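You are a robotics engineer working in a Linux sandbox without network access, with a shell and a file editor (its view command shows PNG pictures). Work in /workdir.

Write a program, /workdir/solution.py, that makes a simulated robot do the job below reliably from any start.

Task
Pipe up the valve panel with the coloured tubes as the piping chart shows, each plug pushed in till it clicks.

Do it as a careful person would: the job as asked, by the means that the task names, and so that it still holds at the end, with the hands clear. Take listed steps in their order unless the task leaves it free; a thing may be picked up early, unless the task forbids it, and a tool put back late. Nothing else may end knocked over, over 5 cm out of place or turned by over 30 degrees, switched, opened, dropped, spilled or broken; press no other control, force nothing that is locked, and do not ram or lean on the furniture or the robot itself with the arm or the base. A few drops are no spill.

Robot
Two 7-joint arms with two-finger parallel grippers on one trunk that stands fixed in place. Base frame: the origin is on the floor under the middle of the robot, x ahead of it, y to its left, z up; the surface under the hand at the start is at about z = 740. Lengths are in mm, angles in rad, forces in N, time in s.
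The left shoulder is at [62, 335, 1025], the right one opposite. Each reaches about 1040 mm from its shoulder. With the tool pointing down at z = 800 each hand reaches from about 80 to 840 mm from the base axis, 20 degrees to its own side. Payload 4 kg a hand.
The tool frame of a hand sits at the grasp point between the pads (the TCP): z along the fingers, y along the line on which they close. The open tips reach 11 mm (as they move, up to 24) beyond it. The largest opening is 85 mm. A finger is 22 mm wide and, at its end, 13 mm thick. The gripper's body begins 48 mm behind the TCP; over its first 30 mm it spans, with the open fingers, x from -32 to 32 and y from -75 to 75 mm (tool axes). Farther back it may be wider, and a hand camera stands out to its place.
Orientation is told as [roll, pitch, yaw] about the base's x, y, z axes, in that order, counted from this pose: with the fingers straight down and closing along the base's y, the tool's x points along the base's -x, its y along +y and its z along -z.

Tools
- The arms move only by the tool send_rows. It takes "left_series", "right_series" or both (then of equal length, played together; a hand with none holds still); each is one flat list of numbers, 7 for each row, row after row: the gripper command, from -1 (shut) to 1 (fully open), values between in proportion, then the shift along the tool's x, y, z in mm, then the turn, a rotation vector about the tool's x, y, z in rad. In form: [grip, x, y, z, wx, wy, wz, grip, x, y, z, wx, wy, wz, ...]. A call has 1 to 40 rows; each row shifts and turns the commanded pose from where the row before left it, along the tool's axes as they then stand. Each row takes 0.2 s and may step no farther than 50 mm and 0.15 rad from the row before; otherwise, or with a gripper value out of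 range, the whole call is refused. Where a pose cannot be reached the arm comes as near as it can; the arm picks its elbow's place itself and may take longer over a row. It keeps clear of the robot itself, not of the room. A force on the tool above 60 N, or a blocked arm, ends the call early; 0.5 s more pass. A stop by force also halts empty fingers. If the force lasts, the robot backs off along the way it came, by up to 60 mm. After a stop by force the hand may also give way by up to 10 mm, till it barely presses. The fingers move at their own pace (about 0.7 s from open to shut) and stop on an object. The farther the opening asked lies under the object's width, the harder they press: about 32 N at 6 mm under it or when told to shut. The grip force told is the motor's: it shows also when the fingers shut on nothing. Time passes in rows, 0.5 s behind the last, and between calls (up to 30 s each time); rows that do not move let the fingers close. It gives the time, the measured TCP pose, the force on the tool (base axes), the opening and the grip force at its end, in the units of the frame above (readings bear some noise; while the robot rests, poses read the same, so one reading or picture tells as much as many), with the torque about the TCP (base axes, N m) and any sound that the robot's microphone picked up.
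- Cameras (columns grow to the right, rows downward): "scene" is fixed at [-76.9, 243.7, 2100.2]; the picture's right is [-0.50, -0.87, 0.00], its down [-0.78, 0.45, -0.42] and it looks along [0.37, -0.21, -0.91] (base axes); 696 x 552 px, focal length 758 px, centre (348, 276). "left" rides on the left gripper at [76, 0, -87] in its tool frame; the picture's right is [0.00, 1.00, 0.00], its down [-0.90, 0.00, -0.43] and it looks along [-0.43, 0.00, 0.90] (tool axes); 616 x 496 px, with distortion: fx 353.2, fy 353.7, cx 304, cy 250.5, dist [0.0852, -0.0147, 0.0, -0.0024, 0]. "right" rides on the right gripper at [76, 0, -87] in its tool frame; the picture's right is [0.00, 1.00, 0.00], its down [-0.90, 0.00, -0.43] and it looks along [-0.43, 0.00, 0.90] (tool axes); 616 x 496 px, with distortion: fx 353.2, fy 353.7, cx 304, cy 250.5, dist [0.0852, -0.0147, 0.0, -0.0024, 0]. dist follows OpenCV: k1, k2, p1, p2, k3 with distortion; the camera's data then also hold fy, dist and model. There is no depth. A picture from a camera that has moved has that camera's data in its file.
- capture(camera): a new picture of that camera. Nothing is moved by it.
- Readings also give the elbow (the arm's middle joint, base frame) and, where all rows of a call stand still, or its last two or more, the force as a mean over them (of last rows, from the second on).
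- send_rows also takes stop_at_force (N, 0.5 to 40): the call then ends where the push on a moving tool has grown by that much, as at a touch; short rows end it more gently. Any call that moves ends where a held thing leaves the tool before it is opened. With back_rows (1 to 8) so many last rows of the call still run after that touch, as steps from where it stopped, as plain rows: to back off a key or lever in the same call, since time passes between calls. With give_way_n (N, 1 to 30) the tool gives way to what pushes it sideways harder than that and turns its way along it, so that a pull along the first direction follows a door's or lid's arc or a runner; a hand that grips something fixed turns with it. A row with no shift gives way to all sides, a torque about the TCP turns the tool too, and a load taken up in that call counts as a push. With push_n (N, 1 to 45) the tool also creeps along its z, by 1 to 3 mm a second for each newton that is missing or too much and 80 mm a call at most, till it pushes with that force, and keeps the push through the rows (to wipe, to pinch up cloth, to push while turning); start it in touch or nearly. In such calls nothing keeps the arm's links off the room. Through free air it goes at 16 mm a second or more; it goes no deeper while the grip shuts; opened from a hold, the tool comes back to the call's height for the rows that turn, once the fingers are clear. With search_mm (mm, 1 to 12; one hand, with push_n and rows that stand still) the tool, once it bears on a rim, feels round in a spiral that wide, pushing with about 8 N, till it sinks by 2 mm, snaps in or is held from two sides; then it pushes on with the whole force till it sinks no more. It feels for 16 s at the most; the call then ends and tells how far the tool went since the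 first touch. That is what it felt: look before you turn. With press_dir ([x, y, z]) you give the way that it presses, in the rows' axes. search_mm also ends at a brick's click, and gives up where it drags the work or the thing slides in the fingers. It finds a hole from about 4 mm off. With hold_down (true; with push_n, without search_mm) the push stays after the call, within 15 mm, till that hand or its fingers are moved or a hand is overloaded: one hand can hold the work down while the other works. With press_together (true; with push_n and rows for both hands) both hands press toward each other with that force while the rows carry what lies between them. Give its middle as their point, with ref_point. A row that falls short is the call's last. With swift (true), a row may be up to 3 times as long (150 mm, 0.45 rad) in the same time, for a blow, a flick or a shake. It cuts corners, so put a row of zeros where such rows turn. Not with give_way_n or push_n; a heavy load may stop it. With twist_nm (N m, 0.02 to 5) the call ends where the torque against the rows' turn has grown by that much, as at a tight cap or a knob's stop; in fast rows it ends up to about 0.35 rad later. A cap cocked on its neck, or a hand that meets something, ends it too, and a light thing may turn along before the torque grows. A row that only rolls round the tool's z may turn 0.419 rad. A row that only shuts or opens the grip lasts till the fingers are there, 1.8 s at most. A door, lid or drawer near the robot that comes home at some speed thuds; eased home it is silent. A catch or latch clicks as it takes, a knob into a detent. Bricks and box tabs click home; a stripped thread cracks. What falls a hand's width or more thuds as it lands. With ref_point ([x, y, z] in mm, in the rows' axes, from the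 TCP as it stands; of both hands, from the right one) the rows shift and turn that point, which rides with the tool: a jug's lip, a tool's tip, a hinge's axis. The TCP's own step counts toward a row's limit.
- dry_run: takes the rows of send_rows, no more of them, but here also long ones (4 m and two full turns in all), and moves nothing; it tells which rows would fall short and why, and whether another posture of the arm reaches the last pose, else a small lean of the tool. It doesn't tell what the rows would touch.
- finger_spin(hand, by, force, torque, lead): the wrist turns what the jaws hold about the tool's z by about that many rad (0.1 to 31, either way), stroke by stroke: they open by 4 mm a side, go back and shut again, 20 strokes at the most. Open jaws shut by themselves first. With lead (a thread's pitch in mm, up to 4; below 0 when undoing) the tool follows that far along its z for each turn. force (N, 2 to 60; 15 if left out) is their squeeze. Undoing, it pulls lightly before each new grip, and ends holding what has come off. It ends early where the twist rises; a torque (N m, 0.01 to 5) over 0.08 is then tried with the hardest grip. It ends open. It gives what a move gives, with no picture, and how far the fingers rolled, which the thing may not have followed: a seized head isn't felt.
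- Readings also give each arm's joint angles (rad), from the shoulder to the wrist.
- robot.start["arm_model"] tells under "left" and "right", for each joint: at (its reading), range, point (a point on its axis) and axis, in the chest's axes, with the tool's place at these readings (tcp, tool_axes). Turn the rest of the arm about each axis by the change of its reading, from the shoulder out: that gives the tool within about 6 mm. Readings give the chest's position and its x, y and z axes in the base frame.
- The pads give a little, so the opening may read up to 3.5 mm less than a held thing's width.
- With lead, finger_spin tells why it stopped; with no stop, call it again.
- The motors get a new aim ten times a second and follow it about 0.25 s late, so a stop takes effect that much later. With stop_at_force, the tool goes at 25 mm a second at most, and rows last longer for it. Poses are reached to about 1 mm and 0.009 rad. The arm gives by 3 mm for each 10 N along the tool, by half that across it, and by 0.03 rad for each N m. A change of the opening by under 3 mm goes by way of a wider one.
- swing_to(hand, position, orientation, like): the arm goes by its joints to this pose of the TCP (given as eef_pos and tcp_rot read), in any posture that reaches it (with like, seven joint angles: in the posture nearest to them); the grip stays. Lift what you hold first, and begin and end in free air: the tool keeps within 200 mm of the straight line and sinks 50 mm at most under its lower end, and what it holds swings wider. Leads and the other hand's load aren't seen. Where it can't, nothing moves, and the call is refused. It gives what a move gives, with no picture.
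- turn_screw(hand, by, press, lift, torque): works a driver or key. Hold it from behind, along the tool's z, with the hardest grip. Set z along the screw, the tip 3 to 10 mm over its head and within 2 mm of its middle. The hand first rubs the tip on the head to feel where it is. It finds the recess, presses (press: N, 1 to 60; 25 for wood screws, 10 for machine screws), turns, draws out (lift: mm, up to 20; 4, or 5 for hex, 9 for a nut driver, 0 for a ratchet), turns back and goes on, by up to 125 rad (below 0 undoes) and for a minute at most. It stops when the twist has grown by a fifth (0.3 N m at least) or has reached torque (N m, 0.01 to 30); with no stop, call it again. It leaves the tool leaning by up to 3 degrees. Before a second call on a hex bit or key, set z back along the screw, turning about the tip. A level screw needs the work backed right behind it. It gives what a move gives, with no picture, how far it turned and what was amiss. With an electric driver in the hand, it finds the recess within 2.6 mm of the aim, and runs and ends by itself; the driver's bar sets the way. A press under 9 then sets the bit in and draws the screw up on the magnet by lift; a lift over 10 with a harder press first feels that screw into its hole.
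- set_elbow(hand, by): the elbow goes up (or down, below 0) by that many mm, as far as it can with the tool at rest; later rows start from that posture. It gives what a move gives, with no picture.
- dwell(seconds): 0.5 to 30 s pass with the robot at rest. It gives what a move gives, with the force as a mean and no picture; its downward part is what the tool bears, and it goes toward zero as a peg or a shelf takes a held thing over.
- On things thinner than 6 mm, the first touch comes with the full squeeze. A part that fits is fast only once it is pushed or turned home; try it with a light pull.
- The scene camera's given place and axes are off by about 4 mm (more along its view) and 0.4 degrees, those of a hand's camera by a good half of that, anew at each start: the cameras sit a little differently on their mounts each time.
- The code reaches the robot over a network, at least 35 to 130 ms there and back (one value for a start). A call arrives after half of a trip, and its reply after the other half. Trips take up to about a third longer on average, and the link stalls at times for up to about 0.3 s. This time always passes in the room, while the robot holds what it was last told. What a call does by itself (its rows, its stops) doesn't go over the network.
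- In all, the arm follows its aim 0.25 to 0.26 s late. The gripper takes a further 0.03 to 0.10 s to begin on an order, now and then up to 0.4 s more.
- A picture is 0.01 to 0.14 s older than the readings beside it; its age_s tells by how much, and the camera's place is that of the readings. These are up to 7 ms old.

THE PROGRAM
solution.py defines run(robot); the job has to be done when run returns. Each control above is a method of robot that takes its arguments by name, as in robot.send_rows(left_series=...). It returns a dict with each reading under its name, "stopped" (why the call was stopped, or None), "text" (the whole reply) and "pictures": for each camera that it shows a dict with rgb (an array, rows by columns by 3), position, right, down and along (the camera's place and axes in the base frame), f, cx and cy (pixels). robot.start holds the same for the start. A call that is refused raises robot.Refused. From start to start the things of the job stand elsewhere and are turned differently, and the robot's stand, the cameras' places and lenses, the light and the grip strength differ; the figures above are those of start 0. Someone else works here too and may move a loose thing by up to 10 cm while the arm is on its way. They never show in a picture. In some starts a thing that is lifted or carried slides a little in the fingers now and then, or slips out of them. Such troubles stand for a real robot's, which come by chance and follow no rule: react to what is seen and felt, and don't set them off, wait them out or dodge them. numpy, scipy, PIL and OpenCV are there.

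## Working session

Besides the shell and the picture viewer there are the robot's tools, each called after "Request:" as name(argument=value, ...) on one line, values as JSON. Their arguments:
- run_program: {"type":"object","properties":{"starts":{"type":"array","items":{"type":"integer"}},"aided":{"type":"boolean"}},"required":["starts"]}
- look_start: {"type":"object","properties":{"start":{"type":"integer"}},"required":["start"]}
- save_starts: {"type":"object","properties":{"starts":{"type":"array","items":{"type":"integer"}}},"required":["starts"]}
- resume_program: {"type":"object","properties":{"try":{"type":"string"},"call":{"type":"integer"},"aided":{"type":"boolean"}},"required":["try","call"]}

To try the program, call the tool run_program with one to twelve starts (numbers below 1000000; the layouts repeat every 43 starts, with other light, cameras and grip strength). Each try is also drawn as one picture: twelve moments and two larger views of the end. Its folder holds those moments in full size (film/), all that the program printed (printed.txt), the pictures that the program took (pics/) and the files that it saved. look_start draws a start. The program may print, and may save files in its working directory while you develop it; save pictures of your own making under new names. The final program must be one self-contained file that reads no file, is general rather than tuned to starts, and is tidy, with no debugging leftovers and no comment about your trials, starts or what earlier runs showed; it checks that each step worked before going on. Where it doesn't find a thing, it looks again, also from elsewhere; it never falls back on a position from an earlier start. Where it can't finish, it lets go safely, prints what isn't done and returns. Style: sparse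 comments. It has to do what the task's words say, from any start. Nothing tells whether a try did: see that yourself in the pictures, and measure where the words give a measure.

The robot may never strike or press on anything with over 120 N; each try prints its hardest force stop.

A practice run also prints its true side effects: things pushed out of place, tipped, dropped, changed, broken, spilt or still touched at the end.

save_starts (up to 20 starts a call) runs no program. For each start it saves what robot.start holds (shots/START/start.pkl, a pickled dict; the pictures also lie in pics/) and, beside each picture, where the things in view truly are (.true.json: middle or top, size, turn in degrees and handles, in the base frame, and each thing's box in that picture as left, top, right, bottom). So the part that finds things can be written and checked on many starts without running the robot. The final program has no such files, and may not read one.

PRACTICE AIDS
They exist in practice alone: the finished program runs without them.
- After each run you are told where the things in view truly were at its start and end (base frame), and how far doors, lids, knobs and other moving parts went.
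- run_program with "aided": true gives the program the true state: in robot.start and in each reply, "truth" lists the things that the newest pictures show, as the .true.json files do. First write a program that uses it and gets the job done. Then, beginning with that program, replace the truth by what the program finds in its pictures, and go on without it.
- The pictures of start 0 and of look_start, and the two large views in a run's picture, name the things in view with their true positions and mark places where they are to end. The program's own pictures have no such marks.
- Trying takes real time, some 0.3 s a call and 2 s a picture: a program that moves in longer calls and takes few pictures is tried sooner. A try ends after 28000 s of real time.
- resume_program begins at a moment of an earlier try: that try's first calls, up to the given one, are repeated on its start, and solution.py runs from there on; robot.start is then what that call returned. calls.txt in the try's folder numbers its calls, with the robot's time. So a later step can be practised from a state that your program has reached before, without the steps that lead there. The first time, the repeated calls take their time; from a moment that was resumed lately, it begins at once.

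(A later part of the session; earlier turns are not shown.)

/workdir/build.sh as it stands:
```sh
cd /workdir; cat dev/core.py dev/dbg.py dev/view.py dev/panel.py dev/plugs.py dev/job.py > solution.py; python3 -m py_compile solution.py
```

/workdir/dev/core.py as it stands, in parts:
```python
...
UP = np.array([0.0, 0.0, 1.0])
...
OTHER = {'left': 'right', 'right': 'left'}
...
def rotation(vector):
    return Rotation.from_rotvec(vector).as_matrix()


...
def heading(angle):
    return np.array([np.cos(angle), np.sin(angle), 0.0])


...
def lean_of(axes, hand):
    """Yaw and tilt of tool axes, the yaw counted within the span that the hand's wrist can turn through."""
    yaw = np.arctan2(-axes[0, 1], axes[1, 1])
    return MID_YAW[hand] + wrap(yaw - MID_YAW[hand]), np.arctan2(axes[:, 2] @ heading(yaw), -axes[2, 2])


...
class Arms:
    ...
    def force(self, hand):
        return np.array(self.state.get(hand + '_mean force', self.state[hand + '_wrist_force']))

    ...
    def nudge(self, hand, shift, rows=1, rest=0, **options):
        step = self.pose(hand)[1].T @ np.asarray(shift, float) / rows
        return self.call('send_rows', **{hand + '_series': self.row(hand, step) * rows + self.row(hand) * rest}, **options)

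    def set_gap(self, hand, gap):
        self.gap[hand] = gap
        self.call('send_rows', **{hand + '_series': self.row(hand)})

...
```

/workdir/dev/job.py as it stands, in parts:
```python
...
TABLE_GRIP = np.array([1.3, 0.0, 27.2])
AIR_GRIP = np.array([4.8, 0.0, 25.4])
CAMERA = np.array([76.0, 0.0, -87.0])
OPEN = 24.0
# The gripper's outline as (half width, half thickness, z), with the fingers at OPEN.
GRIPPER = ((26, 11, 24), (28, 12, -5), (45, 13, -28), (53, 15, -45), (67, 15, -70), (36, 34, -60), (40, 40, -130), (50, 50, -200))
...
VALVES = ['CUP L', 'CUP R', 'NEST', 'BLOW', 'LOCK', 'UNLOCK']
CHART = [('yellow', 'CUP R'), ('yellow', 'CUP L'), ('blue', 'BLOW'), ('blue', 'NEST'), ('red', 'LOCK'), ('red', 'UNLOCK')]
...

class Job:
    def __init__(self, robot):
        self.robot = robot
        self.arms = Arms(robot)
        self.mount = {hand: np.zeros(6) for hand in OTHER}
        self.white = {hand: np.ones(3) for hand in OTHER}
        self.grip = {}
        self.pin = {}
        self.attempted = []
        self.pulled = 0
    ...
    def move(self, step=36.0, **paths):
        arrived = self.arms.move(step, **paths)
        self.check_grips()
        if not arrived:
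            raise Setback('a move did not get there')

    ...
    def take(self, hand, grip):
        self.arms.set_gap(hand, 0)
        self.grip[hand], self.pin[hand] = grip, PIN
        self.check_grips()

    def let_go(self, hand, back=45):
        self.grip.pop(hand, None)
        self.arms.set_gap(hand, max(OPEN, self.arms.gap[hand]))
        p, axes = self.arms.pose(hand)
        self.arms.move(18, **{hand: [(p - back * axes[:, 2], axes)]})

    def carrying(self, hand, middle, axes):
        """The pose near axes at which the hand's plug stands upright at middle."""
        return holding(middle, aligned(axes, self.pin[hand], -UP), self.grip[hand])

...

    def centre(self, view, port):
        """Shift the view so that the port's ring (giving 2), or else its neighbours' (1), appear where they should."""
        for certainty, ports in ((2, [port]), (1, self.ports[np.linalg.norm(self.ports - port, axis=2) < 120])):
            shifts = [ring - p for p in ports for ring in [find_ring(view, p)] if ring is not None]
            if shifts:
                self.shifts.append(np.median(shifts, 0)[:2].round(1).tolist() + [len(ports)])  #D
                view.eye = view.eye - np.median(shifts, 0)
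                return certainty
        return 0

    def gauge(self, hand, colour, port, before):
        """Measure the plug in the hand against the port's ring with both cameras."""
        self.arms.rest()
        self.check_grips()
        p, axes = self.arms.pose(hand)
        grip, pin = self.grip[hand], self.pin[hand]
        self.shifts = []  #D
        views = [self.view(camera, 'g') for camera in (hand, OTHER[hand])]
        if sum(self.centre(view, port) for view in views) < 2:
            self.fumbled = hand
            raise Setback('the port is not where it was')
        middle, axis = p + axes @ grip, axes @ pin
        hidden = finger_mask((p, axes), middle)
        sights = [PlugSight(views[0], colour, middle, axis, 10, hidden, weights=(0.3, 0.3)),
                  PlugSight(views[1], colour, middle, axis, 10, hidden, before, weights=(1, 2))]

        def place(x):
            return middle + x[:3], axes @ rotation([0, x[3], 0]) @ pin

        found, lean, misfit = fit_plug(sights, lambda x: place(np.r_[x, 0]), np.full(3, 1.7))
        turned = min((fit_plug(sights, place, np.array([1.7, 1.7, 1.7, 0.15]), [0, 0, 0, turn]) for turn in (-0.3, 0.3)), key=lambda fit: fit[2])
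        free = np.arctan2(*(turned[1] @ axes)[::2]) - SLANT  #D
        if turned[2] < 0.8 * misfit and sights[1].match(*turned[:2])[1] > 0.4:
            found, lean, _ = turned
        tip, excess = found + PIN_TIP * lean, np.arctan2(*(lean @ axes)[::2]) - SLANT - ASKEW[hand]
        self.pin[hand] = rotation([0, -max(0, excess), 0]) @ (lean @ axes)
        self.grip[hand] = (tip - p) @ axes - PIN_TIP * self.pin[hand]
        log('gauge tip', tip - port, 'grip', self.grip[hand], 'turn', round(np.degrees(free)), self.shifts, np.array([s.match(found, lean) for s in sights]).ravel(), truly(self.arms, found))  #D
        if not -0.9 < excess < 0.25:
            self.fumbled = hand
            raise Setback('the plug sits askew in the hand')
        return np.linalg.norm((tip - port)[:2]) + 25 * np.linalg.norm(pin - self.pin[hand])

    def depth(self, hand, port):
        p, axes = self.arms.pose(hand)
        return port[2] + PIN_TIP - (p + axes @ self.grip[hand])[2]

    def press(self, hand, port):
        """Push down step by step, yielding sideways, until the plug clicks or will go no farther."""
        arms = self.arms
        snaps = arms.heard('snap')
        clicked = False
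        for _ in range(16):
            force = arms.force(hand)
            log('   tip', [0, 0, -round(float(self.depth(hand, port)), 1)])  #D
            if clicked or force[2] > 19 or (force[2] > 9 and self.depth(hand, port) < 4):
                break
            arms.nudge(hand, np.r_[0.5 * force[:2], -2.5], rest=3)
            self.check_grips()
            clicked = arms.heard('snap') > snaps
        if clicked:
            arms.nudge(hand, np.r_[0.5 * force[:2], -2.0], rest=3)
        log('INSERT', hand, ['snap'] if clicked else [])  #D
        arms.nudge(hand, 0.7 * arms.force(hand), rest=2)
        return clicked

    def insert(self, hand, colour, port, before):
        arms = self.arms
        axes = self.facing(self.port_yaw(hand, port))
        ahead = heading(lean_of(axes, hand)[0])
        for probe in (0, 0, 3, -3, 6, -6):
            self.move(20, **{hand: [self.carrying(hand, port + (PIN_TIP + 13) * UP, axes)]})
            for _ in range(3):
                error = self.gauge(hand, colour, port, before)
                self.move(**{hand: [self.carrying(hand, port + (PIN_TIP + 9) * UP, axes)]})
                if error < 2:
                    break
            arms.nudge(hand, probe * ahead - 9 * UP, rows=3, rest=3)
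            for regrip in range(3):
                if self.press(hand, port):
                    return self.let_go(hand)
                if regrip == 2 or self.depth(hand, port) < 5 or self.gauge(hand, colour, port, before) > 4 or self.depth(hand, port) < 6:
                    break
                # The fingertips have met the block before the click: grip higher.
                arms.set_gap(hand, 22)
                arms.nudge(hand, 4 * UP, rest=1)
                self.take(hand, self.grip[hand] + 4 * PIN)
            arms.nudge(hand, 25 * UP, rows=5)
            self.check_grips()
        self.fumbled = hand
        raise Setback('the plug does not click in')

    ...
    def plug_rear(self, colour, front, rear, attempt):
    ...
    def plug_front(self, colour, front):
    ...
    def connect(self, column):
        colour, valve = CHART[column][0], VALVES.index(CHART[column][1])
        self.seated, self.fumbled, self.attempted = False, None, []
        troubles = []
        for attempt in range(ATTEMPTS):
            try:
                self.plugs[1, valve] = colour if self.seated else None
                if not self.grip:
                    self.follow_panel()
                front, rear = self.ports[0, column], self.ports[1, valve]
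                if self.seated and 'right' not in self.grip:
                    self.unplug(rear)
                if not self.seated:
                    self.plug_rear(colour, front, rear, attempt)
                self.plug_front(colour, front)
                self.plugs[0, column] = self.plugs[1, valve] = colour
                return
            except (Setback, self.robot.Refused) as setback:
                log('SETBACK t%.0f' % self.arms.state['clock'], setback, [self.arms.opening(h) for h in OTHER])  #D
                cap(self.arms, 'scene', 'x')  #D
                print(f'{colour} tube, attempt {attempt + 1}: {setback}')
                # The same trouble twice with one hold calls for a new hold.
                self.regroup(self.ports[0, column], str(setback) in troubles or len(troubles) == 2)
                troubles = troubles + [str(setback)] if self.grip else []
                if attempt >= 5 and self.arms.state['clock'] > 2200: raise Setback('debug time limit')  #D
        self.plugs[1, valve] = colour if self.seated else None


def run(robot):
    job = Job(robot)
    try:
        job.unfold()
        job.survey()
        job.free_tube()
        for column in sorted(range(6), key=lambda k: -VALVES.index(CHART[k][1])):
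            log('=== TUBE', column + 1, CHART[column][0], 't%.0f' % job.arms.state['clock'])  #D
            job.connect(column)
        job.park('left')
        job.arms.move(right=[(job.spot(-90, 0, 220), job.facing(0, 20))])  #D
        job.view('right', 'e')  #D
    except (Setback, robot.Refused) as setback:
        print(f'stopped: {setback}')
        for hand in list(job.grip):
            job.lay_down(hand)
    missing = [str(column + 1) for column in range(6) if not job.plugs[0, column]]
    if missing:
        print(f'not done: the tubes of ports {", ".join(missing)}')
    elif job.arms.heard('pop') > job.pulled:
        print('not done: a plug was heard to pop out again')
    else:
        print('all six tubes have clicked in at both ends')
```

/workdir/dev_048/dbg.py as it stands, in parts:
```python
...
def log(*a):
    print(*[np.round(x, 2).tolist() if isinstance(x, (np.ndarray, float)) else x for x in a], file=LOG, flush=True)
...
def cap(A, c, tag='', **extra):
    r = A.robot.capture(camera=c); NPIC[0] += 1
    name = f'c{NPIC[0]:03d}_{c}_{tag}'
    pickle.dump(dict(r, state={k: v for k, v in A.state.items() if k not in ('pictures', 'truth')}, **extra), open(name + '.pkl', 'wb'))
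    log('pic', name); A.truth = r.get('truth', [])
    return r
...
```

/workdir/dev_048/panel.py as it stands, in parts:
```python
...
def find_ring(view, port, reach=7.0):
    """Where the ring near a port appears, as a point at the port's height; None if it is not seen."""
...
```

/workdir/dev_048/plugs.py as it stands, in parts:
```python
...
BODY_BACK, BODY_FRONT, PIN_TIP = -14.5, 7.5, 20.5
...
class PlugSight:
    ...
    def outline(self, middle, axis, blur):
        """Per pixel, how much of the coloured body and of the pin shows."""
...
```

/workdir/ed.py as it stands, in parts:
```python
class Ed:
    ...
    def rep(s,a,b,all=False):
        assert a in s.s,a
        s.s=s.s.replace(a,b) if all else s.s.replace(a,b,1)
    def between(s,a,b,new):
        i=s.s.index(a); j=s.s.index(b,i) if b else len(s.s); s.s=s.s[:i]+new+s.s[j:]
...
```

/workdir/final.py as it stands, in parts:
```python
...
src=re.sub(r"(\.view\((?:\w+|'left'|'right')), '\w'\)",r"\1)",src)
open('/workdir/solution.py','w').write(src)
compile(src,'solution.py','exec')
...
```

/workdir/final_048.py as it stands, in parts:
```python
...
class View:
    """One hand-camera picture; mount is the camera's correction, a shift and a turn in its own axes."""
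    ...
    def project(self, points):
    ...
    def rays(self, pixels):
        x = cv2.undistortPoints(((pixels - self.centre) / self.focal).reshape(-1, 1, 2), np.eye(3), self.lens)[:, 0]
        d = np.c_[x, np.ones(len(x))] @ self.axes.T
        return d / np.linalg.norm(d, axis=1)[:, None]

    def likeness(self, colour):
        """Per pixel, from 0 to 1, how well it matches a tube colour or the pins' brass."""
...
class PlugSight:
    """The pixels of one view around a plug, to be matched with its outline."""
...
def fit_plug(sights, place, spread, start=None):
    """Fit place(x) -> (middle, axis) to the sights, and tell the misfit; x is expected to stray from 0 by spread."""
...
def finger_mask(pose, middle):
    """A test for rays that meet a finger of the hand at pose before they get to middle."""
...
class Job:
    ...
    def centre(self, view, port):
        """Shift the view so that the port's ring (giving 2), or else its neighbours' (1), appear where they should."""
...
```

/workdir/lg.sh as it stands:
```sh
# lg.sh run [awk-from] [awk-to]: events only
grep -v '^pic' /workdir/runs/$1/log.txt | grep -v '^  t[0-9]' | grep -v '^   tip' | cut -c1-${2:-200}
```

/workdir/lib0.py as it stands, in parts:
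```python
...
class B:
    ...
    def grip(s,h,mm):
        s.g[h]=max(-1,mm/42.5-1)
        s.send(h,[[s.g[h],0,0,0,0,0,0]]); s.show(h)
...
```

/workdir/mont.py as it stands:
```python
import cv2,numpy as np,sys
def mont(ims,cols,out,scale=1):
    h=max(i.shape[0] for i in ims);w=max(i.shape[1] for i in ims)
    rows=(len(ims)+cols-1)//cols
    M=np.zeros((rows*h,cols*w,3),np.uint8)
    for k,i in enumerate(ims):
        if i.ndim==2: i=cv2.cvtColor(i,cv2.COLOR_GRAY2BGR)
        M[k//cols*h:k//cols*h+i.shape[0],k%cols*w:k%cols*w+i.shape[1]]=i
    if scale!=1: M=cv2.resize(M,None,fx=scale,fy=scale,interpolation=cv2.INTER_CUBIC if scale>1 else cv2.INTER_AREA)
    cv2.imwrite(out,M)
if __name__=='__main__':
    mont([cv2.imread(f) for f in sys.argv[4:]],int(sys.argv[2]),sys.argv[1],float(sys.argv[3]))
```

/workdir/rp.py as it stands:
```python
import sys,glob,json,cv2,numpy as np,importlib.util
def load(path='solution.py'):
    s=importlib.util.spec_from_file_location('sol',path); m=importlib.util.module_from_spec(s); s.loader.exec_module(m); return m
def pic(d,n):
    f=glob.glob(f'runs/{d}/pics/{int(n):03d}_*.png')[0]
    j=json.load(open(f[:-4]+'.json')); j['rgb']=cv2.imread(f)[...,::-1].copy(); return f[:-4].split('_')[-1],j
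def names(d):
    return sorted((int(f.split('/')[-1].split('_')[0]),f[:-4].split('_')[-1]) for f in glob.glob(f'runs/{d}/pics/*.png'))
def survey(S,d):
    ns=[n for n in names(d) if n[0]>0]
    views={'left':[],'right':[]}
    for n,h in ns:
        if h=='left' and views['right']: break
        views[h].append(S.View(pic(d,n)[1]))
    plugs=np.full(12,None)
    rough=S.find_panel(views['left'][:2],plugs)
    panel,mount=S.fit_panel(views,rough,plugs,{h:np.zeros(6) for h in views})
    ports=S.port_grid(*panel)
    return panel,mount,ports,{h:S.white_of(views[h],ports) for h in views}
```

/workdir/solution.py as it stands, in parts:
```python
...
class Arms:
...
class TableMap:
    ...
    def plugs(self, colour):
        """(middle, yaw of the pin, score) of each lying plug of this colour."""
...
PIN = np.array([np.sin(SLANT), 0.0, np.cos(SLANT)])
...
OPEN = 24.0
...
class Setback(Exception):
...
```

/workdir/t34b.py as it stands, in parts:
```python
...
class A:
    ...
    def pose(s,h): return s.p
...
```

```bash
cd /workdir; cat > t32c.py <<'E'
from rp import *
from mont import mont
S=load('final_048.py'); d='048_start32'
panel,mount,ports,white=survey(S,d)
CAMAX=np.column_stack([[0,1,0],[-0.90,0,-0.43],[-0.43,0,0.90]]); u,_,v=np.linalg.svd(CAMAX); CAMAX=u@v
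def tool(p):
    V=S.View(p); axes=V.given[1]@CAMAX.T; return V.given[0]-axes@S.CAMERA,axes
J=S.Job.__new__(S.Job); J.ports=ports; port=ports[1,0]
h,p=pic(d,727); before=S.View(p,mount[h],white[h])
ims=[]
for n in (736,749,762,950):
    P=dict([pic(d,n),pic(d,n+1)]); p,axes=tool(P['left'])
    views=[S.View(P[c],mount[c],white[c]) for c in ('left','right')]
    for v in views: J.centre(v,port)
    middle,axis=p+axes@S.TABLE_GRIP,axes@S.PIN
    hid=S.finger_mask((p,axes),middle)
    def hid2(eye,rays):
        q=ports[1,1]; t=rays[:,:2]@(q-eye)[:2]/(rays[:,:2]**2).sum(1); x=eye+t[:,None]*rays-q
        return hid(eye,rays)|((np.linalg.norm(x[:,:2],axis=1)<9)&(x[:,2]>-4)&(x[:,2]<30))
    for H in (hid,hid2):
        sights=[S.PlugSight(views[0],'yellow',middle,axis,10,H,weights=(.3,.3)),S.PlugSight(views[1],'yellow',middle,axis,10,hid,before,weights=(1,2))]
        f,l,c=S.fit_plug(sights,lambda x:(middle+x,axis),np.full(3,1.7))
        print(n,(f+20.5*l-port).round(1),round(c,1))
    v=views[0]; u=v.project(f+10*l).astype(int); r=45
    ims+=[cv2.resize((255*v.likeness(c)[u[1]-r:u[1]+r,u[0]-r:u[0]+r]).astype('uint8')[::-1,::-1].copy(),None,fx=3,fy=3,interpolation=0) for c in ('yellow','brass')]
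mont(ims,4,'v/a.png')
E
python3 t32c.py
```

```text
736 [-0.7 -1.2  8. ] 133.2
736 [-0.6 -1.2  8. ] 126.9
749 [-0.9  0.4 13.5] 70.3
749 [-0.7  0.3 13.4] 60.8
762 [-2.3 -0.6 14.1] 96.7
762 [-0.4 -1.1 13.4] 87.2
950 [ 1.  -0.  15.4] 57.5
950 [ 1.2 -0.1 15.4] 46.2
```

View /workdir/v/a.png

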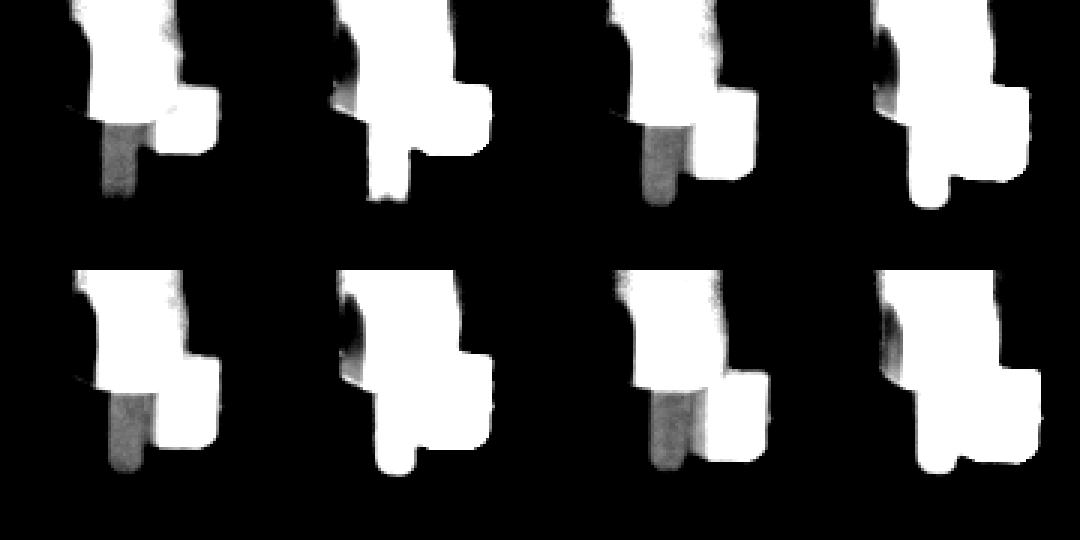

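```bash
cd /workdir; cat > t32d.py <<'E'
exec(open('t32c.py').read().split('ims=[]')[0])
ims=[]
for n in (736,749,762,950):
    P=dict([pic(d,n),pic(d,n+1)]); p,axes=tool(P['left'])
    views=[S.View(P[c],mount[c],white[c]) for c in ('left','right')]
    for v in views: J.centre(v,port)
    middle,axis=p+axes@S.TABLE_GRIP,axes@S.PIN
    hid=S.finger_mask((p,axes),middle)
    out=[]
    for w in ((.3,.3),(.3,1),(0,1),(1,1)):
        sights=[S.PlugSight(views[0],'yellow',middle,axis,10,hid,weights=w),S.PlugSight(views[1],'yellow',middle,axis,10,hid,before,weights=(1,2))]
        f,l,c=S.fit_plug(sights,lambda x:(middle+x,axis),np.full(3,1.7)); out.append((f+20.5*l-port).round(1))
        if w==(.3,.3): keep=sights,f,l
    print(n,*out)
    sights,f,l=keep
    for v,s in zip(views,sights):
        u=v.project(f+8*l).astype(int); r=50 if v is views[0] else 30; Z=420//(2*r)
        im=cv2.resize(v.rgb[u[1]-r:u[1]+r,u[0]-r:u[0]+r,::-1].clip(0,255).astype('uint8'),None,fx=Z,fy=Z,interpolation=cv2.INTER_CUBIC)
        px=v.project(s.eye+100*s.rays); b,pn=s.outline(f,l,0)
        for q,x,y in zip(((px-u+r+.5)*Z).astype(int),b,pn):
            cv2.circle(im,tuple(q.tolist()),1,(0,0,255) if x>.5 else (255,0,0) if y>.5 else (128,128,128),-1)
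        ims.append(im[::-1,::-1].copy())
mont(ims,4,'v/a.png')
E
python3 t32d.py
```

```text
736 [-0.7 -1.2  8. ] [-0.5 -1.2  8.2] [-0.5 -1.2  8.2] [-0.7 -1.2  8.4]
749 [-0.9  0.4 13.5] [-0.8  0.3 13.6] [-0.7  0.3 13.6] [-0.9  0.4 13.7]
762 [-2.3 -0.6 14.1] [-1.6 -0.7 14. ] [-0.9 -0.9 13.8] [-2.4 -0.5 14.3]
950 [ 1.  -0.  15.4] [ 1.2 -0.1 15.7] [ 1.2 -0.1 15.7] [ 0.6  0.1 15.8]
```

View /workdir/v/a.png

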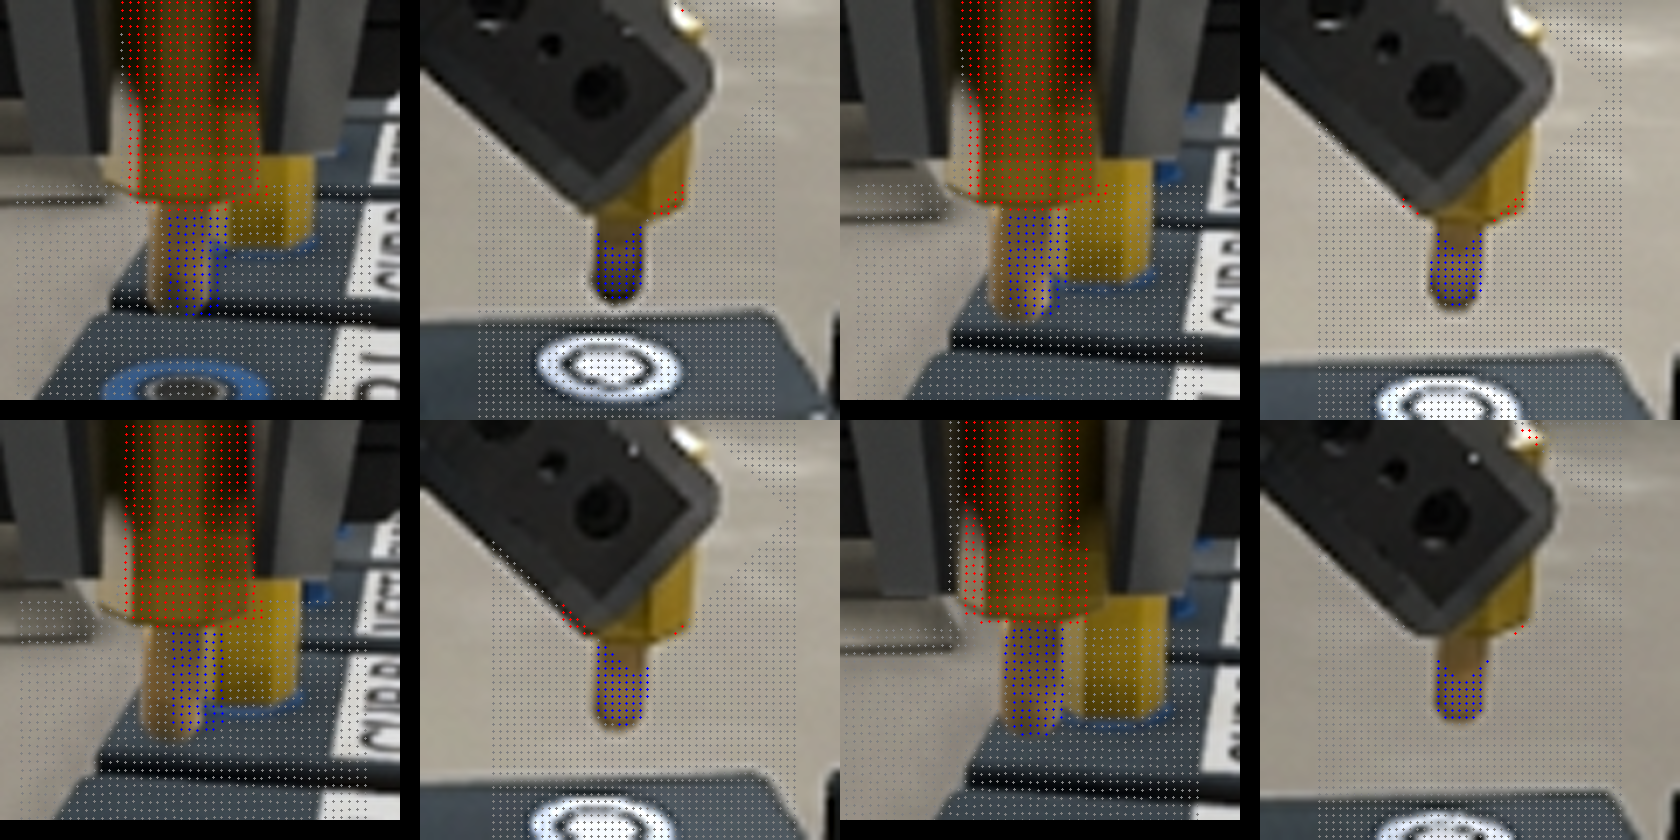

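```bash
cd /workdir; cat > edit49.py <<'E'
from ed import Ed
with Ed('job.py') as e:
    e.rep('''class Job:
''','''def pin_mask(middle, axis):
    """A test for rays that pass a plug anywhere but beside its pin."""
    def hidden(eye, rays):
        return (eye - middle + (rays @ (middle - eye))[:, None] * rays) @ axis < BODY_FRONT + 3.5
    return hidden


class Job:
''')
    e.rep('''    def centre(self, view, port):''','''    def track_panel(self, views, port):
        """Move the ports along if both cameras see the free rings around this one well off their places."""
        near = self.ports[np.equal(self.plugs, None) & (np.linalg.norm(self.ports - port, axis=2) < 120)]
        shifts = [[ring - p for p in near for ring in [find_ring(view, p, 16)] if ring is not None] for view in views]
        if all(shifts):
            first, second = (np.median(seen, 0) for seen in shifts)
            if np.linalg.norm(first + second) > 7 > np.linalg.norm(first - second):
                self.ports += (first + second) / 2
                self.panel[:2] += (first + second)[:2] / 2
                log('SOUND DRIFT', first, second)  #D

    def centre(self, view, port):''')
    e.rep('''        if sum(self.centre(view, port) for view in views) < 2:''','''        self.track_panel(views, port)
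        if sum(self.centre(view, port) for view in views) < 2:''')
    e.rep('''        tip, excess = found''','''        # Glare or a plug behind can distort the body's outline, so the pin alone settles the sideways place.
        sight = PlugSight(views[0], colour, found, lean, 2, pin_mask(found, lean), weights=(0, 1))
        coarse = found  #D
        found = fit_plug([sight], lambda x: (found + x[0] * axes[:, 1], lean), np.ones(1))[0]
        self.shifts.append(round(float((found - coarse) @ axes[:, 1]), 1))  #D
        tip, excess = found''')
    e.rep('''        arms.nudge(hand, 0.7 * arms.force(hand), rest=2)
        return clicked
''','''        arms.nudge(hand, 0.7 * arms.force(hand), rest=2)
        if np.linalg.norm(arms.force(hand)) > 4:
            arms.nudge(hand, 0.5 * arms.force(hand), rest=2)
        return clicked

    def regrip(self, hand, port):
        """If the fingertips have met the block before the click, take the plug higher up; tell whether they had."""
        arms = self.arms
        p, axes = arms.pose(hand)
        if (p + axes @ FINGERTIP)[2] > port[2] + 2 or self.depth(hand, port) < 5:
            return False
        ahead, off = heading(lean_of(axes, hand)[0]), axes @ (self.grip[hand] - TABLE_GRIP)
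        shift = np.clip(off[2] + 1, 3, 7) * UP + np.clip(off @ ahead + 1, 0, 5) * ahead
        log('SOUND REGRIP', self.grip[hand], shift)  #D
        arms.set_gap(hand, 22)
        arms.nudge(hand, p + shift - arms.pose(hand)[0], rows=2, rest=1)
        cap(arms, OTHER[hand], 'r')  #D
        self.take(hand, self.grip[hand] - shift @ axes)
        return True
''')
    e.between('''        ahead = heading(lean_of(axes, hand)[0])
        for probe in''','''            arms.nudge(hand, 25 * UP, rows=5)''','''        frame = rotation(UP * lean_of(axes, hand)[0])
        for probe in ((0, 0), (0, 0), (3, 0), (-3, 0), (0, 2.5), (0, -2.5), (6, 0), (-6, 0)):
            self.move(20, **{hand: [self.carrying(hand, port + (PIN_TIP + 13) * UP, axes)]})
            for _ in range(3):
                error = self.gauge(hand, colour, port, before)
                self.move(**{hand: [self.carrying(hand, port + (PIN_TIP + 9) * UP, axes)]})
                if error < 2:
                    break
            arms.nudge(hand, frame @ [*probe, -9], rows=3, rest=3)
            for regrips in range(3):
                if self.press(hand, port):
                    return self.let_go(hand)
                if regrips == 2 or not self.regrip(hand, port):
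                    break
''')
    e.rep('''CAMERA = np.array([76.0, 0.0, -87.0])
''','''CAMERA = np.array([76.0, 0.0, -87.0])
FINGERTIP = np.array([11.0, 0.0, 24.0])
''')
E
cat ed.py; python3 edit49.py; sh build.sh; grep -n -A22 'def insert' dev/job.py
```

```text
class Ed:
    def __init__(s,p): s.p='/workdir/dev/'+p; s.s=open(s.p).read()
    def rep(s,a,b,all=False):
        assert a in s.s,a
        s.s=s.s.replace(a,b) if all else s.s.replace(a,b,1)
    def between(s,a,b,new):
        i=s.s.index(a); j=s.s.index(b,i) if b else len(s.s); s.s=s.s[:i]+new+s.s[j:]
    def __enter__(s): return s
    def __exit__(s,t,*a):
        if t is None: open(s.p,'w').write(s.s)
668:    def insert(self, hand, colour, port, before):
669-        arms = self.arms
670-        axes = self.facing(self.port_yaw(hand, port))
671-        frame = rotation(UP * lean_of(axes, hand)[0])
672-        for probe in ((0, 0), (0, 0), (3, 0), (-3, 0), (0, 2.5), (0, -2.5), (6, 0), (-6, 0)):
673-            self.move(20, **{hand: [self.carrying(hand, port + (PIN_TIP + 13) * UP, axes)]})
674-            for _ in range(3):
675-                error = self.gauge(hand, colour, port, before)
676-                self.move(**{hand: [self.carrying(hand, port + (PIN_TIP + 9) * UP, axes)]})
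677-                if error < 2:
678-                    break
679-            arms.nudge(hand, frame @ [*probe, -9], rows=3, rest=3)
680-            for regrips in range(3):
681-                if self.press(hand, port):
682-                    return self.let_go(hand)
683-                if regrips == 2 or not self.regrip(hand, port):
684-                    break
685-            arms.nudge(hand, 25 * UP, rows=5)
686-            self.check_grips()
687-        self.fumbled = hand
688-        raise Setback('the plug does not click in')
689-
690-    def bring(self, front, rear):
```

```bash
cd /workdir; python3 - <<'E'
from ed import Ed
with Ed('job.py') as e:
    e.rep("arms.nudge(hand, p + shift - arms.pose(hand)[0], rows=2, rest=1)","arms.nudge(hand, shift, rows=2, rest=1)")
E
sh build.sh; mkdir -p /tmp/rg; cat > rg2.py <<'E'
import sys,glob,pickle,os,numpy as np
from multiprocessing import Pool
from rp import load
os.chdir('/tmp/rg'); S=load('/workdir/solution.py'); S.log=lambda *a:None; S.truly=lambda *a:''
def one(d):
    out=[]; colour=None; pend=[]; before=None
    for l in open(d+'/log.txt'):
        if l.startswith('=== TUBE'): colour=l.split()[3]; tube=l.split()[2]
        elif l.startswith('pic') and l.split()[1].endswith('_b'): before=l.split()[1]
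        elif l.startswith('pic') and l.split()[1].endswith('_g'):
            pend.append(l.split()[1])
            if len(pend)==2 and colour:
                R={n.split('_')[1]:pickle.load(open(f'{d}/{n}.pkl','rb')) for n in pend}; hand=pend[0].split('_')[1]; name=pend[0]; pend=[]
                B=pickle.load(open(f'{d}/{before}.pkl','rb')); o=S.OTHER[hand]
                J=S.Job.__new__(S.Job); A=S.Arms.__new__(S.Arms); A.state=R[hand]['state']; A.rest=lambda *a:None; J.arms=A
                J.ports=R[hand]['ports'].copy(); J.panel=np.zeros(3); J.grip={hand:R[hand]['grip'][hand]}; J.pin={hand:S.PIN}; J.check_grips=lambda:None
                J.plugs=np.full((2,6),None)
                for t in '653412'[:'653412'.index(tube)]:
                    c=int(t)-1; J.plugs[0,c]=J.plugs[1,S.VALVES.index(S.CHART[c][1])]=S.CHART[c][0]
                c=int(tube)-1; port=J.ports[0,c] if hand=='right' else J.ports[1,S.VALVES.index(S.CHART[c][1])]; p0=port.copy()
                J.view=lambda c,t='':S.View(R[c]['pictures'][c],R[c]['mount'],R[c]['white'])
                if abs(np.degrees(S.lean_of(A.pose(hand)[1],hand)[1])-45)>3 or J.depth(hand,port)>0: continue
                try: J.gauge(hand,colour,port,S.View(B['pictures'][o],B['mount'],B['white']))
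                except S.Setback as e: out.append((d.split('/')[-1],name,colour,tube,9,str(e))); continue
                out.append((d.split('/')[-1],name,colour,tube,J.shifts[-1],(port-p0)[:2].round(1).tolist()))
    return out
if __name__=='__main__':
    R=sum(Pool(4).map(one,[os.path.dirname(f) for f in sorted(glob.glob('/workdir/runs/'+sys.argv[1]+'/log.txt'))]),[])
    v=np.array([r[4] for r in R]); print(len(v),np.percentile(v[v<9],[0,2,10,50,90,98,100]))
    for r in R:
        if abs(r[4])>0.7 or r[5]!=[0,0]: print(r)
E
nproc; time OMP_NUM_THREADS=1 python3 rg2.py '04[3-7]*'
```

```text
2multiprocessing.pool.RemoteTraceback: 
"""
Traceback (most recent call last):
  File "/workdir/rg2.py", line 8, in one
    if l.startswith('=== TUBE'): colour=l.split()[3]; tube=l.split()[2]
                                        ~~~~~~~~~^^^
IndexError: list index out of range
"""

The above exception was the direct cause of the following exception:

Traceback (most recent call last):
  File "/workdir/rg2.py", line 28, in <module>
    R=sum(Pool(4).map(one,[os.path.dirname(f) for f in sorted(glob.glob('/workdir/runs/'+sys.argv[1]+'/log.txt'))]),[])
          ~~~~~~~~~~~^^^^^^^^^^^^^^^^^^^^^^^^^^^^^^^^^^^^^^^^^^^^^^^^^^^^^^^^^^^^^^^^^^^^^^^^^^^^^^^^^^^^^^^^^^^^^^
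IndexError: list index out of range

real	1m54.960s
user	3m34.910s
sys	0m4.535s
```

```bash
cd /workdir; sed -i "s/if l.startswith('=== TUBE'): colour/if l.startswith('=== TUBE') and len(l.split())>3: colour/; s/Pool(4)/Pool(2)/" rg2.py; time OMP_NUM_THREADS=1 python3 rg2.py '04[3457]*'
```

```text
250 [-2.3   -0.704 -0.4    0.1    0.7    1.     1.2  ]
('043_start26', 'c051_right_g', 'red', '5', 1.1, [0.0, 0.0])
('043_start26', 'c068_right_g', 'blue', '3', 0.9, [0.0, 0.0])
('043_start26', 'c118_left_g', 'yellow', '2', 1.0, [0.0, 0.0])
('043_start56', 'c027_right_g', 'red', '6', 0.9, [0.0, 0.0])
('043_start56', 'c029_right_g', 'red', '6', 0.9, [0.0, 0.0])
('044_start65', 'c032_left_g', 'red', '6', 9, 'the plug sits askew in the hand')
('044_start65', 'c184_right_g', 'blue', '3', 1.1, [0.0, 0.0])
('044_start65', 'c334_right_g', 'yellow', '2', 0.9, [0.0, 0.0])
('044_start70', 'c026_left_g', 'red', '6', -0.8, [0.0, 0.0])
('044_start70', 'c097_right_g', 'red', '5', 0.8, [0.0, 0.0])
('044_start71', 'c022_left_g', 'red', '6', -1.8, [0.0, 0.0])
('044_start71', 'c024_left_g', 'red', '6', -2.3, [0.0, 0.0])
('044_start71', 'c104_left_g', 'red', '6', 1.1, [0.0, 0.0])
('044_start71', 'c232_left_g', 'blue', '4', -1.0, [0.0, 0.0])
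('044_start71', 'c234_left_g', 'blue', '4', -1.3, [0.0, 0.0])
('045_start88', 'c131_right_g', 'yellow', '2', -0.1, [2.2, 3.3])
('045_start88', 'c133_right_g', 'yellow', '2', -0.0, [-0.9, 4.6])
('045_start93', 'c025_right_g', 'red', '6', 1.0, [0.0, 0.0])
('045_start93', 'c078_right_g', 'blue', '4', 1.0, [0.0, 0.0])
('045_start93', 'c080_right_g', 'blue', '4', 1.2, [0.0, 0.0])
('045_start93', 'c122_right_g', 'yellow', '2', 0.0, [0.0, 5.8])
('045_start98', 'c091_right_g', 'red', '5', 0.9, [0.0, 0.0])
('045_start98', 'c113_left_g', 'blue', '3', 0.8, [0.0, 0.0])
('047_start49', 'c063_right_g', 'blue', '3', 0.8, [0.0, 0.0])
('047_start49', 'c126_right_g', 'yellow', '2', -0.1, [2.5, 2.5])
('047_start55', 'c124_right_g', 'yellow', '2', 1.0, [3.6, 3.3])
('047_start55', 'c126_right_g', 'yellow', '2', 0.4, [4.4, 3.6])
('047_start66', 'c081_right_g', 'blue', '4', 0.9, [0.0, 0.0])
real	1m50.877s
user	3m19.120s
sys	0m3.836s
```

```bash
cd /workdir; python3 - <<'E'
from ed import Ed
with Ed('job.py') as e:
    e.rep('''                if not self.seated:
                    self.plug_rear(colour, front, rear, attempt)
                self.plug_front(colour, front)
                self.plugs[0, column] = self.plugs[1, valve] = colour
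''','''                if not self.seated:
                    self.plugs[1, valve] = None
                    self.plug_rear(colour, front, rear, attempt)
                    self.plugs[1, valve] = colour
                self.plug_front(colour, front)
                self.plugs[0, column] = colour
''')
    e.rep("if np.linalg.norm(first + second) > 7 > np.linalg.norm(first - second):","if np.linalg.norm(first + second) > max(7, 2.5 * np.linalg.norm(first - second)):")
E
sh build.sh; sed -i "s/^                c=int(tube)-1; port=/                c=int(tube)-1\n                if hand=='right': J.plugs[1,S.VALVES.index(S.CHART[c][1])]=colour\n                port=/; s/if abs(r\[4\])>0.7/if abs(r[4])>1.3/" rg2.py; time OMP_NUM_THREADS=1 python3 rg2.py '04[57]*'
cat > t34c.py <<'E'
import re
s=open('t34b.py').read().replace("load('final_048.py')","load('/tmp/rg/f.py')").replace("J.ports=ports","J.ports=ports; J.panel=panel; J.plugs=np.full((2,6),None); J.plugs[:,5]='red'").replace("'tool',","'port',port.round(1),'tool',")
exec(s)
E
python3 final.py; cp solution.py /tmp/rg/f.py; python3 t34c.py 048_start34 left red 1 4 263 267 272 298 303 317 322 336 483;  python3 t34c.py 048_start32 left yellow 1 0 727 731 736 749 762 775 789 802
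```

```text
94 [-0.6   -0.514 -0.27   0.15   0.67   1.     1.2  ]
267 err 5.003304254488112 grip [-4.7 -2.5 25.8] turn 0 clear -2.3 depth -17.8 tip [ 0.  -5.  17.8] port [601.4  48.9 786. ] tool [-1.7 16.5 53.2] [-78.6  44.9]
272 err 0.3964370157719813 grip [-4.9 -0.7 25.8] turn 0 clear -2.4 depth -8.5 tip [-0.4  0.1  8.5] port [601.4  48.9 786. ] tool [-3.8 21.8 43.7] [-78.7  45.3]
298 err 3.216597168906772 grip [-4.5  3.1 26.9] turn 0 clear -1.4 depth -10.5 tip [ 3.1 -0.7 10.5] port [601.4  48.9 786. ] tool [-4.2 20.6 46.8] [-79.   45.2]
303 err 1.7402150305010295 grip [-4.9  3.  26.9] turn 0 clear -1.7 depth -8.5 tip [ 1.7 -0.2  8.5] port [601.4  48.9 786. ] tool [-5.7 20.9 44.7] [-78.5  44.6]
317 err 2.61109150909755 grip [-4.9  3.  28.4] turn 0 clear -0.7 depth -13.8 tip [-1.1 -2.4 13.8] port [601.4  48.9 786. ] tool [-8.6 20.1 50.9] [-78.5  45. ]
322 err 0.6778641368499282 grip [-5.1  2.7 27.4] turn 0 clear -1.5 depth -9.4 tip [0.4 0.6 9.4] port [601.4  48.9 786. ] tool [-6.8 22.5 45.6] [-78.5  45. ]
336 err 2.6744432659941757 grip [-4.6  4.  28.1] turn 0 clear -0.6 depth -15.2 tip [ 1.5 -2.2 15.2] port [601.4  48.9 786. ] tool [-7.  19.8 52.3] [-78.5  45.2]
483 err 6.490904210502831 grip [ 1.2 -0.3 26.6] turn 0 clear 2.4 depth -12.5 tip [ 6.3  1.6 12.5] port [594.4  48.5 786. ] tool [ 2.7 18.9 52.8] [-78.4  44.5]
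731 err 1.828115702642083 grip [ 1.9 -0.8 27.6] turn 0 clear 3.6 depth -13.0 tip [-1.8 -0.1 13. ] port [635.5 148.4 786. ] tool [-3.6 17.9 54.4] [-80.8  44.8]
736 err 1.2286271349332385 grip [ 2.   0.8 28.6] turn 0 clear 4.4 depth -8.0 tip [ 0.9 -0.9  8. ] port [635.5 148.4 786. ] tool [-3.2 17.9 50. ] [-80.1  45.5]
749 err 0.7162990538650024 grip [ 2.3  0.1 27.9] turn 0 clear 4.1 depth -13.3 tip [ 0.6  0.4 13.3] port [635.5 148.4 786. ] tool [-2.6 18.5 55.1] [-80.6  45.2]
762 err 0.382476057750869 grip [ 3.   1.1 26.9] turn 0 clear 3.9 depth -14.0 tip [-0.2 -0.3 14. ] port [635.5 148.4 786. ] tool [-4.2 16.3 55.6] [-80.4  45.2]
775 err 1.5034229237127643 grip [ 1.6 -0.5 29.3] turn 0 clear 4.6 depth -10.8 tip [ 1.4  0.5 10.8] port [635.5 148.4 786. ] tool [-1.2 20.  53.1] [-80.6  45.2]
789 err 0.4209983343742067 grip [ 2.  -0.9 27. ] turn 0 clear 3.2 depth -12.9 tip [-0.4  0.2 12.9] port [635.5 148.4 786. ] tool [-2.3 17.8 53.9] [-80.5  45. ]
802 err 1.6078543944958315 grip [ 2.5 -1.7 26.3] turn 0 clear 3.1 depth -12.8 tip [ 1.5  0.6 12.8] port [635.5 148.4 786. ] tool [ 0.7 17.4 53.7] [-80.6  44.8]
real	0m39.343s
user	1m12.100s
sys	0m1.575s
```

```bash
cd /workdir; cat > dev/inject2.py <<'E'


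_descend, _bring, _connect, _beside = Job.descend, Job.bring, Job.connect, beside
COUNT = [0]
def descend(self, hand, pose):
    if COUNT[0] == 1 and self.arms.gap[hand] == OPEN:
        COUNT[0] += 0.5
        _descend(self, hand, (pose[0] + 4.5 * (pose[1] @ PIN), pose[1]))
        self.arms.nudge(hand, 4 * UP, rest=1)
    else:
        _descend(self, hand, pose)
def beside(middle, axes, behind, above=0, aside=0):
    return _beside(middle, axes, behind, above - 5 * (COUNT[0] == 2), aside)
def bring(self, front, rear):
    if COUNT[0] == 3:
        COUNT[0] += 0.5
        self.ports += [7, -6, 0]
    _bring(self, front, rear)
def connect(self, column):
    COUNT[0] = int(COUNT[0]) + 1
    if COUNT[0] > 3: raise Setback('test over')
    _connect(self, column)
Job.descend, Job.bring, Job.connect = descend, bring, connect
E
sh build.sh; cat dev/inject2.py >> solution.py; python3 -m py_compile solution.py
```

```text
(no output)
```

Request:
run_program(starts=[77,75])

```text
start 77: the program ran to its end; ended at 523 s after 437 calls; force stops 0; side effects: none; picture: runs/049_start77/film.png
truly, at the start (base frame, mm): yellow tube middle [258.0, -20.0, 743.0]; yellow plug middle [251.0, 124.0, 746.0], turned -105.0 degrees; yellow plug middle [265.0, -163.0, 746.0], turned -118.0 degrees; yellow tube middle [279.0, 135.0, 743.0]; yellow plug middle [275.0, 278.0, 746.0], turned -106.0 degrees; yellow plug middle [282.0, -9.0, 746.0], turned -119.0 degrees; blue tube middle [339.0, 76.0, 743.0]; blue plug middle [336.0, 219.0, 746.0], turned 160.0 degrees; blue plug middle [345.0, -68.0, 746.0], turned 146.0 degrees; blue tube middle [375.0, 159.0, 743.0]; blue plug middle [386.0, 301.0, 746.0], turned -20.0 degrees; blue plug middle [396.0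, 19.0, 746.0], turned 3.0 degrees; red tube middle [435.0, -4.0, 743.0]; red plug middle [381.0, 127.0, 747.0], turned -169.0 degrees; red plug middle [456.0, -144.0, 746.0], turned -71.0 degrees; red tube middle [421.0, 84.0, 745.0]
truly, at the end (base frame, mm): yellow tube middle [258.0, -20.0, 743.0]; yellow plug middle [251.0, 124.0, 746.0], turned -105.0 degrees; yellow plug middle [265.0, -163.0, 746.0], turned -118.0 degrees; yellow tube middle [279.0, 135.0, 743.0]; yellow plug middle [275.0, 278.0, 746.0], turned -106.0 degrees; yellow plug middle [282.0, -9.0, 746.0], turned -119.0 degrees; blue tube middle [554.0, 99.0, 819.0]; blue plug middle [600.0, 105.0, 793.0], turned -79.0 degrees; blue plug middle [507.0, 159.0, 793.0], turned -89.0 degrees; blue tube middle [375.0, 159.0, 743.0]; blue plug middle [386.0, 301.0, 746.0], turned -107.0 degrees; blue plug middle [396.0, 19.0, 746.0], turned -2.0 degrees; red tube middle [566.0, 11.0, 828.0]; red plug middle [602.0, 49.0, 794.0], turned -78.0 degrees; red plug middle [509.0, 47.0, 793.0], turned -92.0 degrees; red tube middle [568.0, -45.0, 825.0]
stopped: test over
not done: the tubes of ports 1, 2, 4

start 75: the program ran to its end; ended at 548 s after 431 calls; force stops 0; side effects: none; picture: runs/049_start75/film.png
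truly, at the start (base frame, mm): yellow tube middle [302.0, -71.0, 743.0]; yellow plug middle [316.0, 72.0, 746.0], turned -113.0 degrees; yellow plug middle [288.0, -214.0, 746.0], turned -126.0 degrees; yellow tube middle [333.0, 84.0, 743.0]; yellow plug middle [341.0, 227.0, 746.0], turned -111.0 degrees; yellow plug middle [325.0, -59.0, 746.0], turned -124.0 degrees; blue tube middle [351.0, -108.0, 743.0]; blue plug middle [364.0, 35.0, 746.0], turned -134.0 degrees; blue plug middle [338.0, -251.0, 746.0], turned -72.0 degrees; blue tube middle [404.0, 34.0, 743.0]; blue plug middle [385.0, 176.0, 746.0], turned -127.0 degrees; blue plug middle [423.0, -108.0, 746.0], turned -100.0 degrees; red tube middle [417.0, -67.0, 743.0]; red plug middle [443.0, 74.0, 746.0], turned -106.0 degrees; red plug middle [391.0, -208.0, 746.0], turned -136.0 degrees; red tube middle [457.0, 87.0, 743.0]
truly, at the end (base frame, mm): yellow tube middle [302.0, -71.0, 743.0]; yellow plug middle [316.0, 72.0, 746.0], turned -113.0 degrees; yellow plug middle [288.0, -214.0, 746.0], turned -126.0 degrees; yellow tube middle [333.0, 84.0, 743.0]; yellow plug middle [341.0, 227.0, 746.0], turned -111.0 degrees; yellow plug middle [325.0, -59.0, 746.0], turned -124.0 degrees; blue tube middle [351.0, -108.0, 743.0]; blue plug middle [364.0, 35.0, 746.0], turned -135.0 degrees; blue plug middle [338.0, -251.0, 746.0], turned -71.0 degrees; blue tube middle [590.0, -23.0, 820.0]; blue plug middle [635.0, -19.0, 793.0], turned 8.0 degrees; blue plug middle [543.0, 37.0, 793.0], turned -156.0 degrees; red tube middle [596.0, -113.0, 828.0]; red plug middle [634.0, -75.0, 793.0], turned -81.0 degrees; red plug middle [542.0, -75.0, 794.0], turned -107.0 degrees; red tube middle [596.0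, -169.0, 825.0]
stopped: test over
not done: the tubes of ports 1, 2, 4
```

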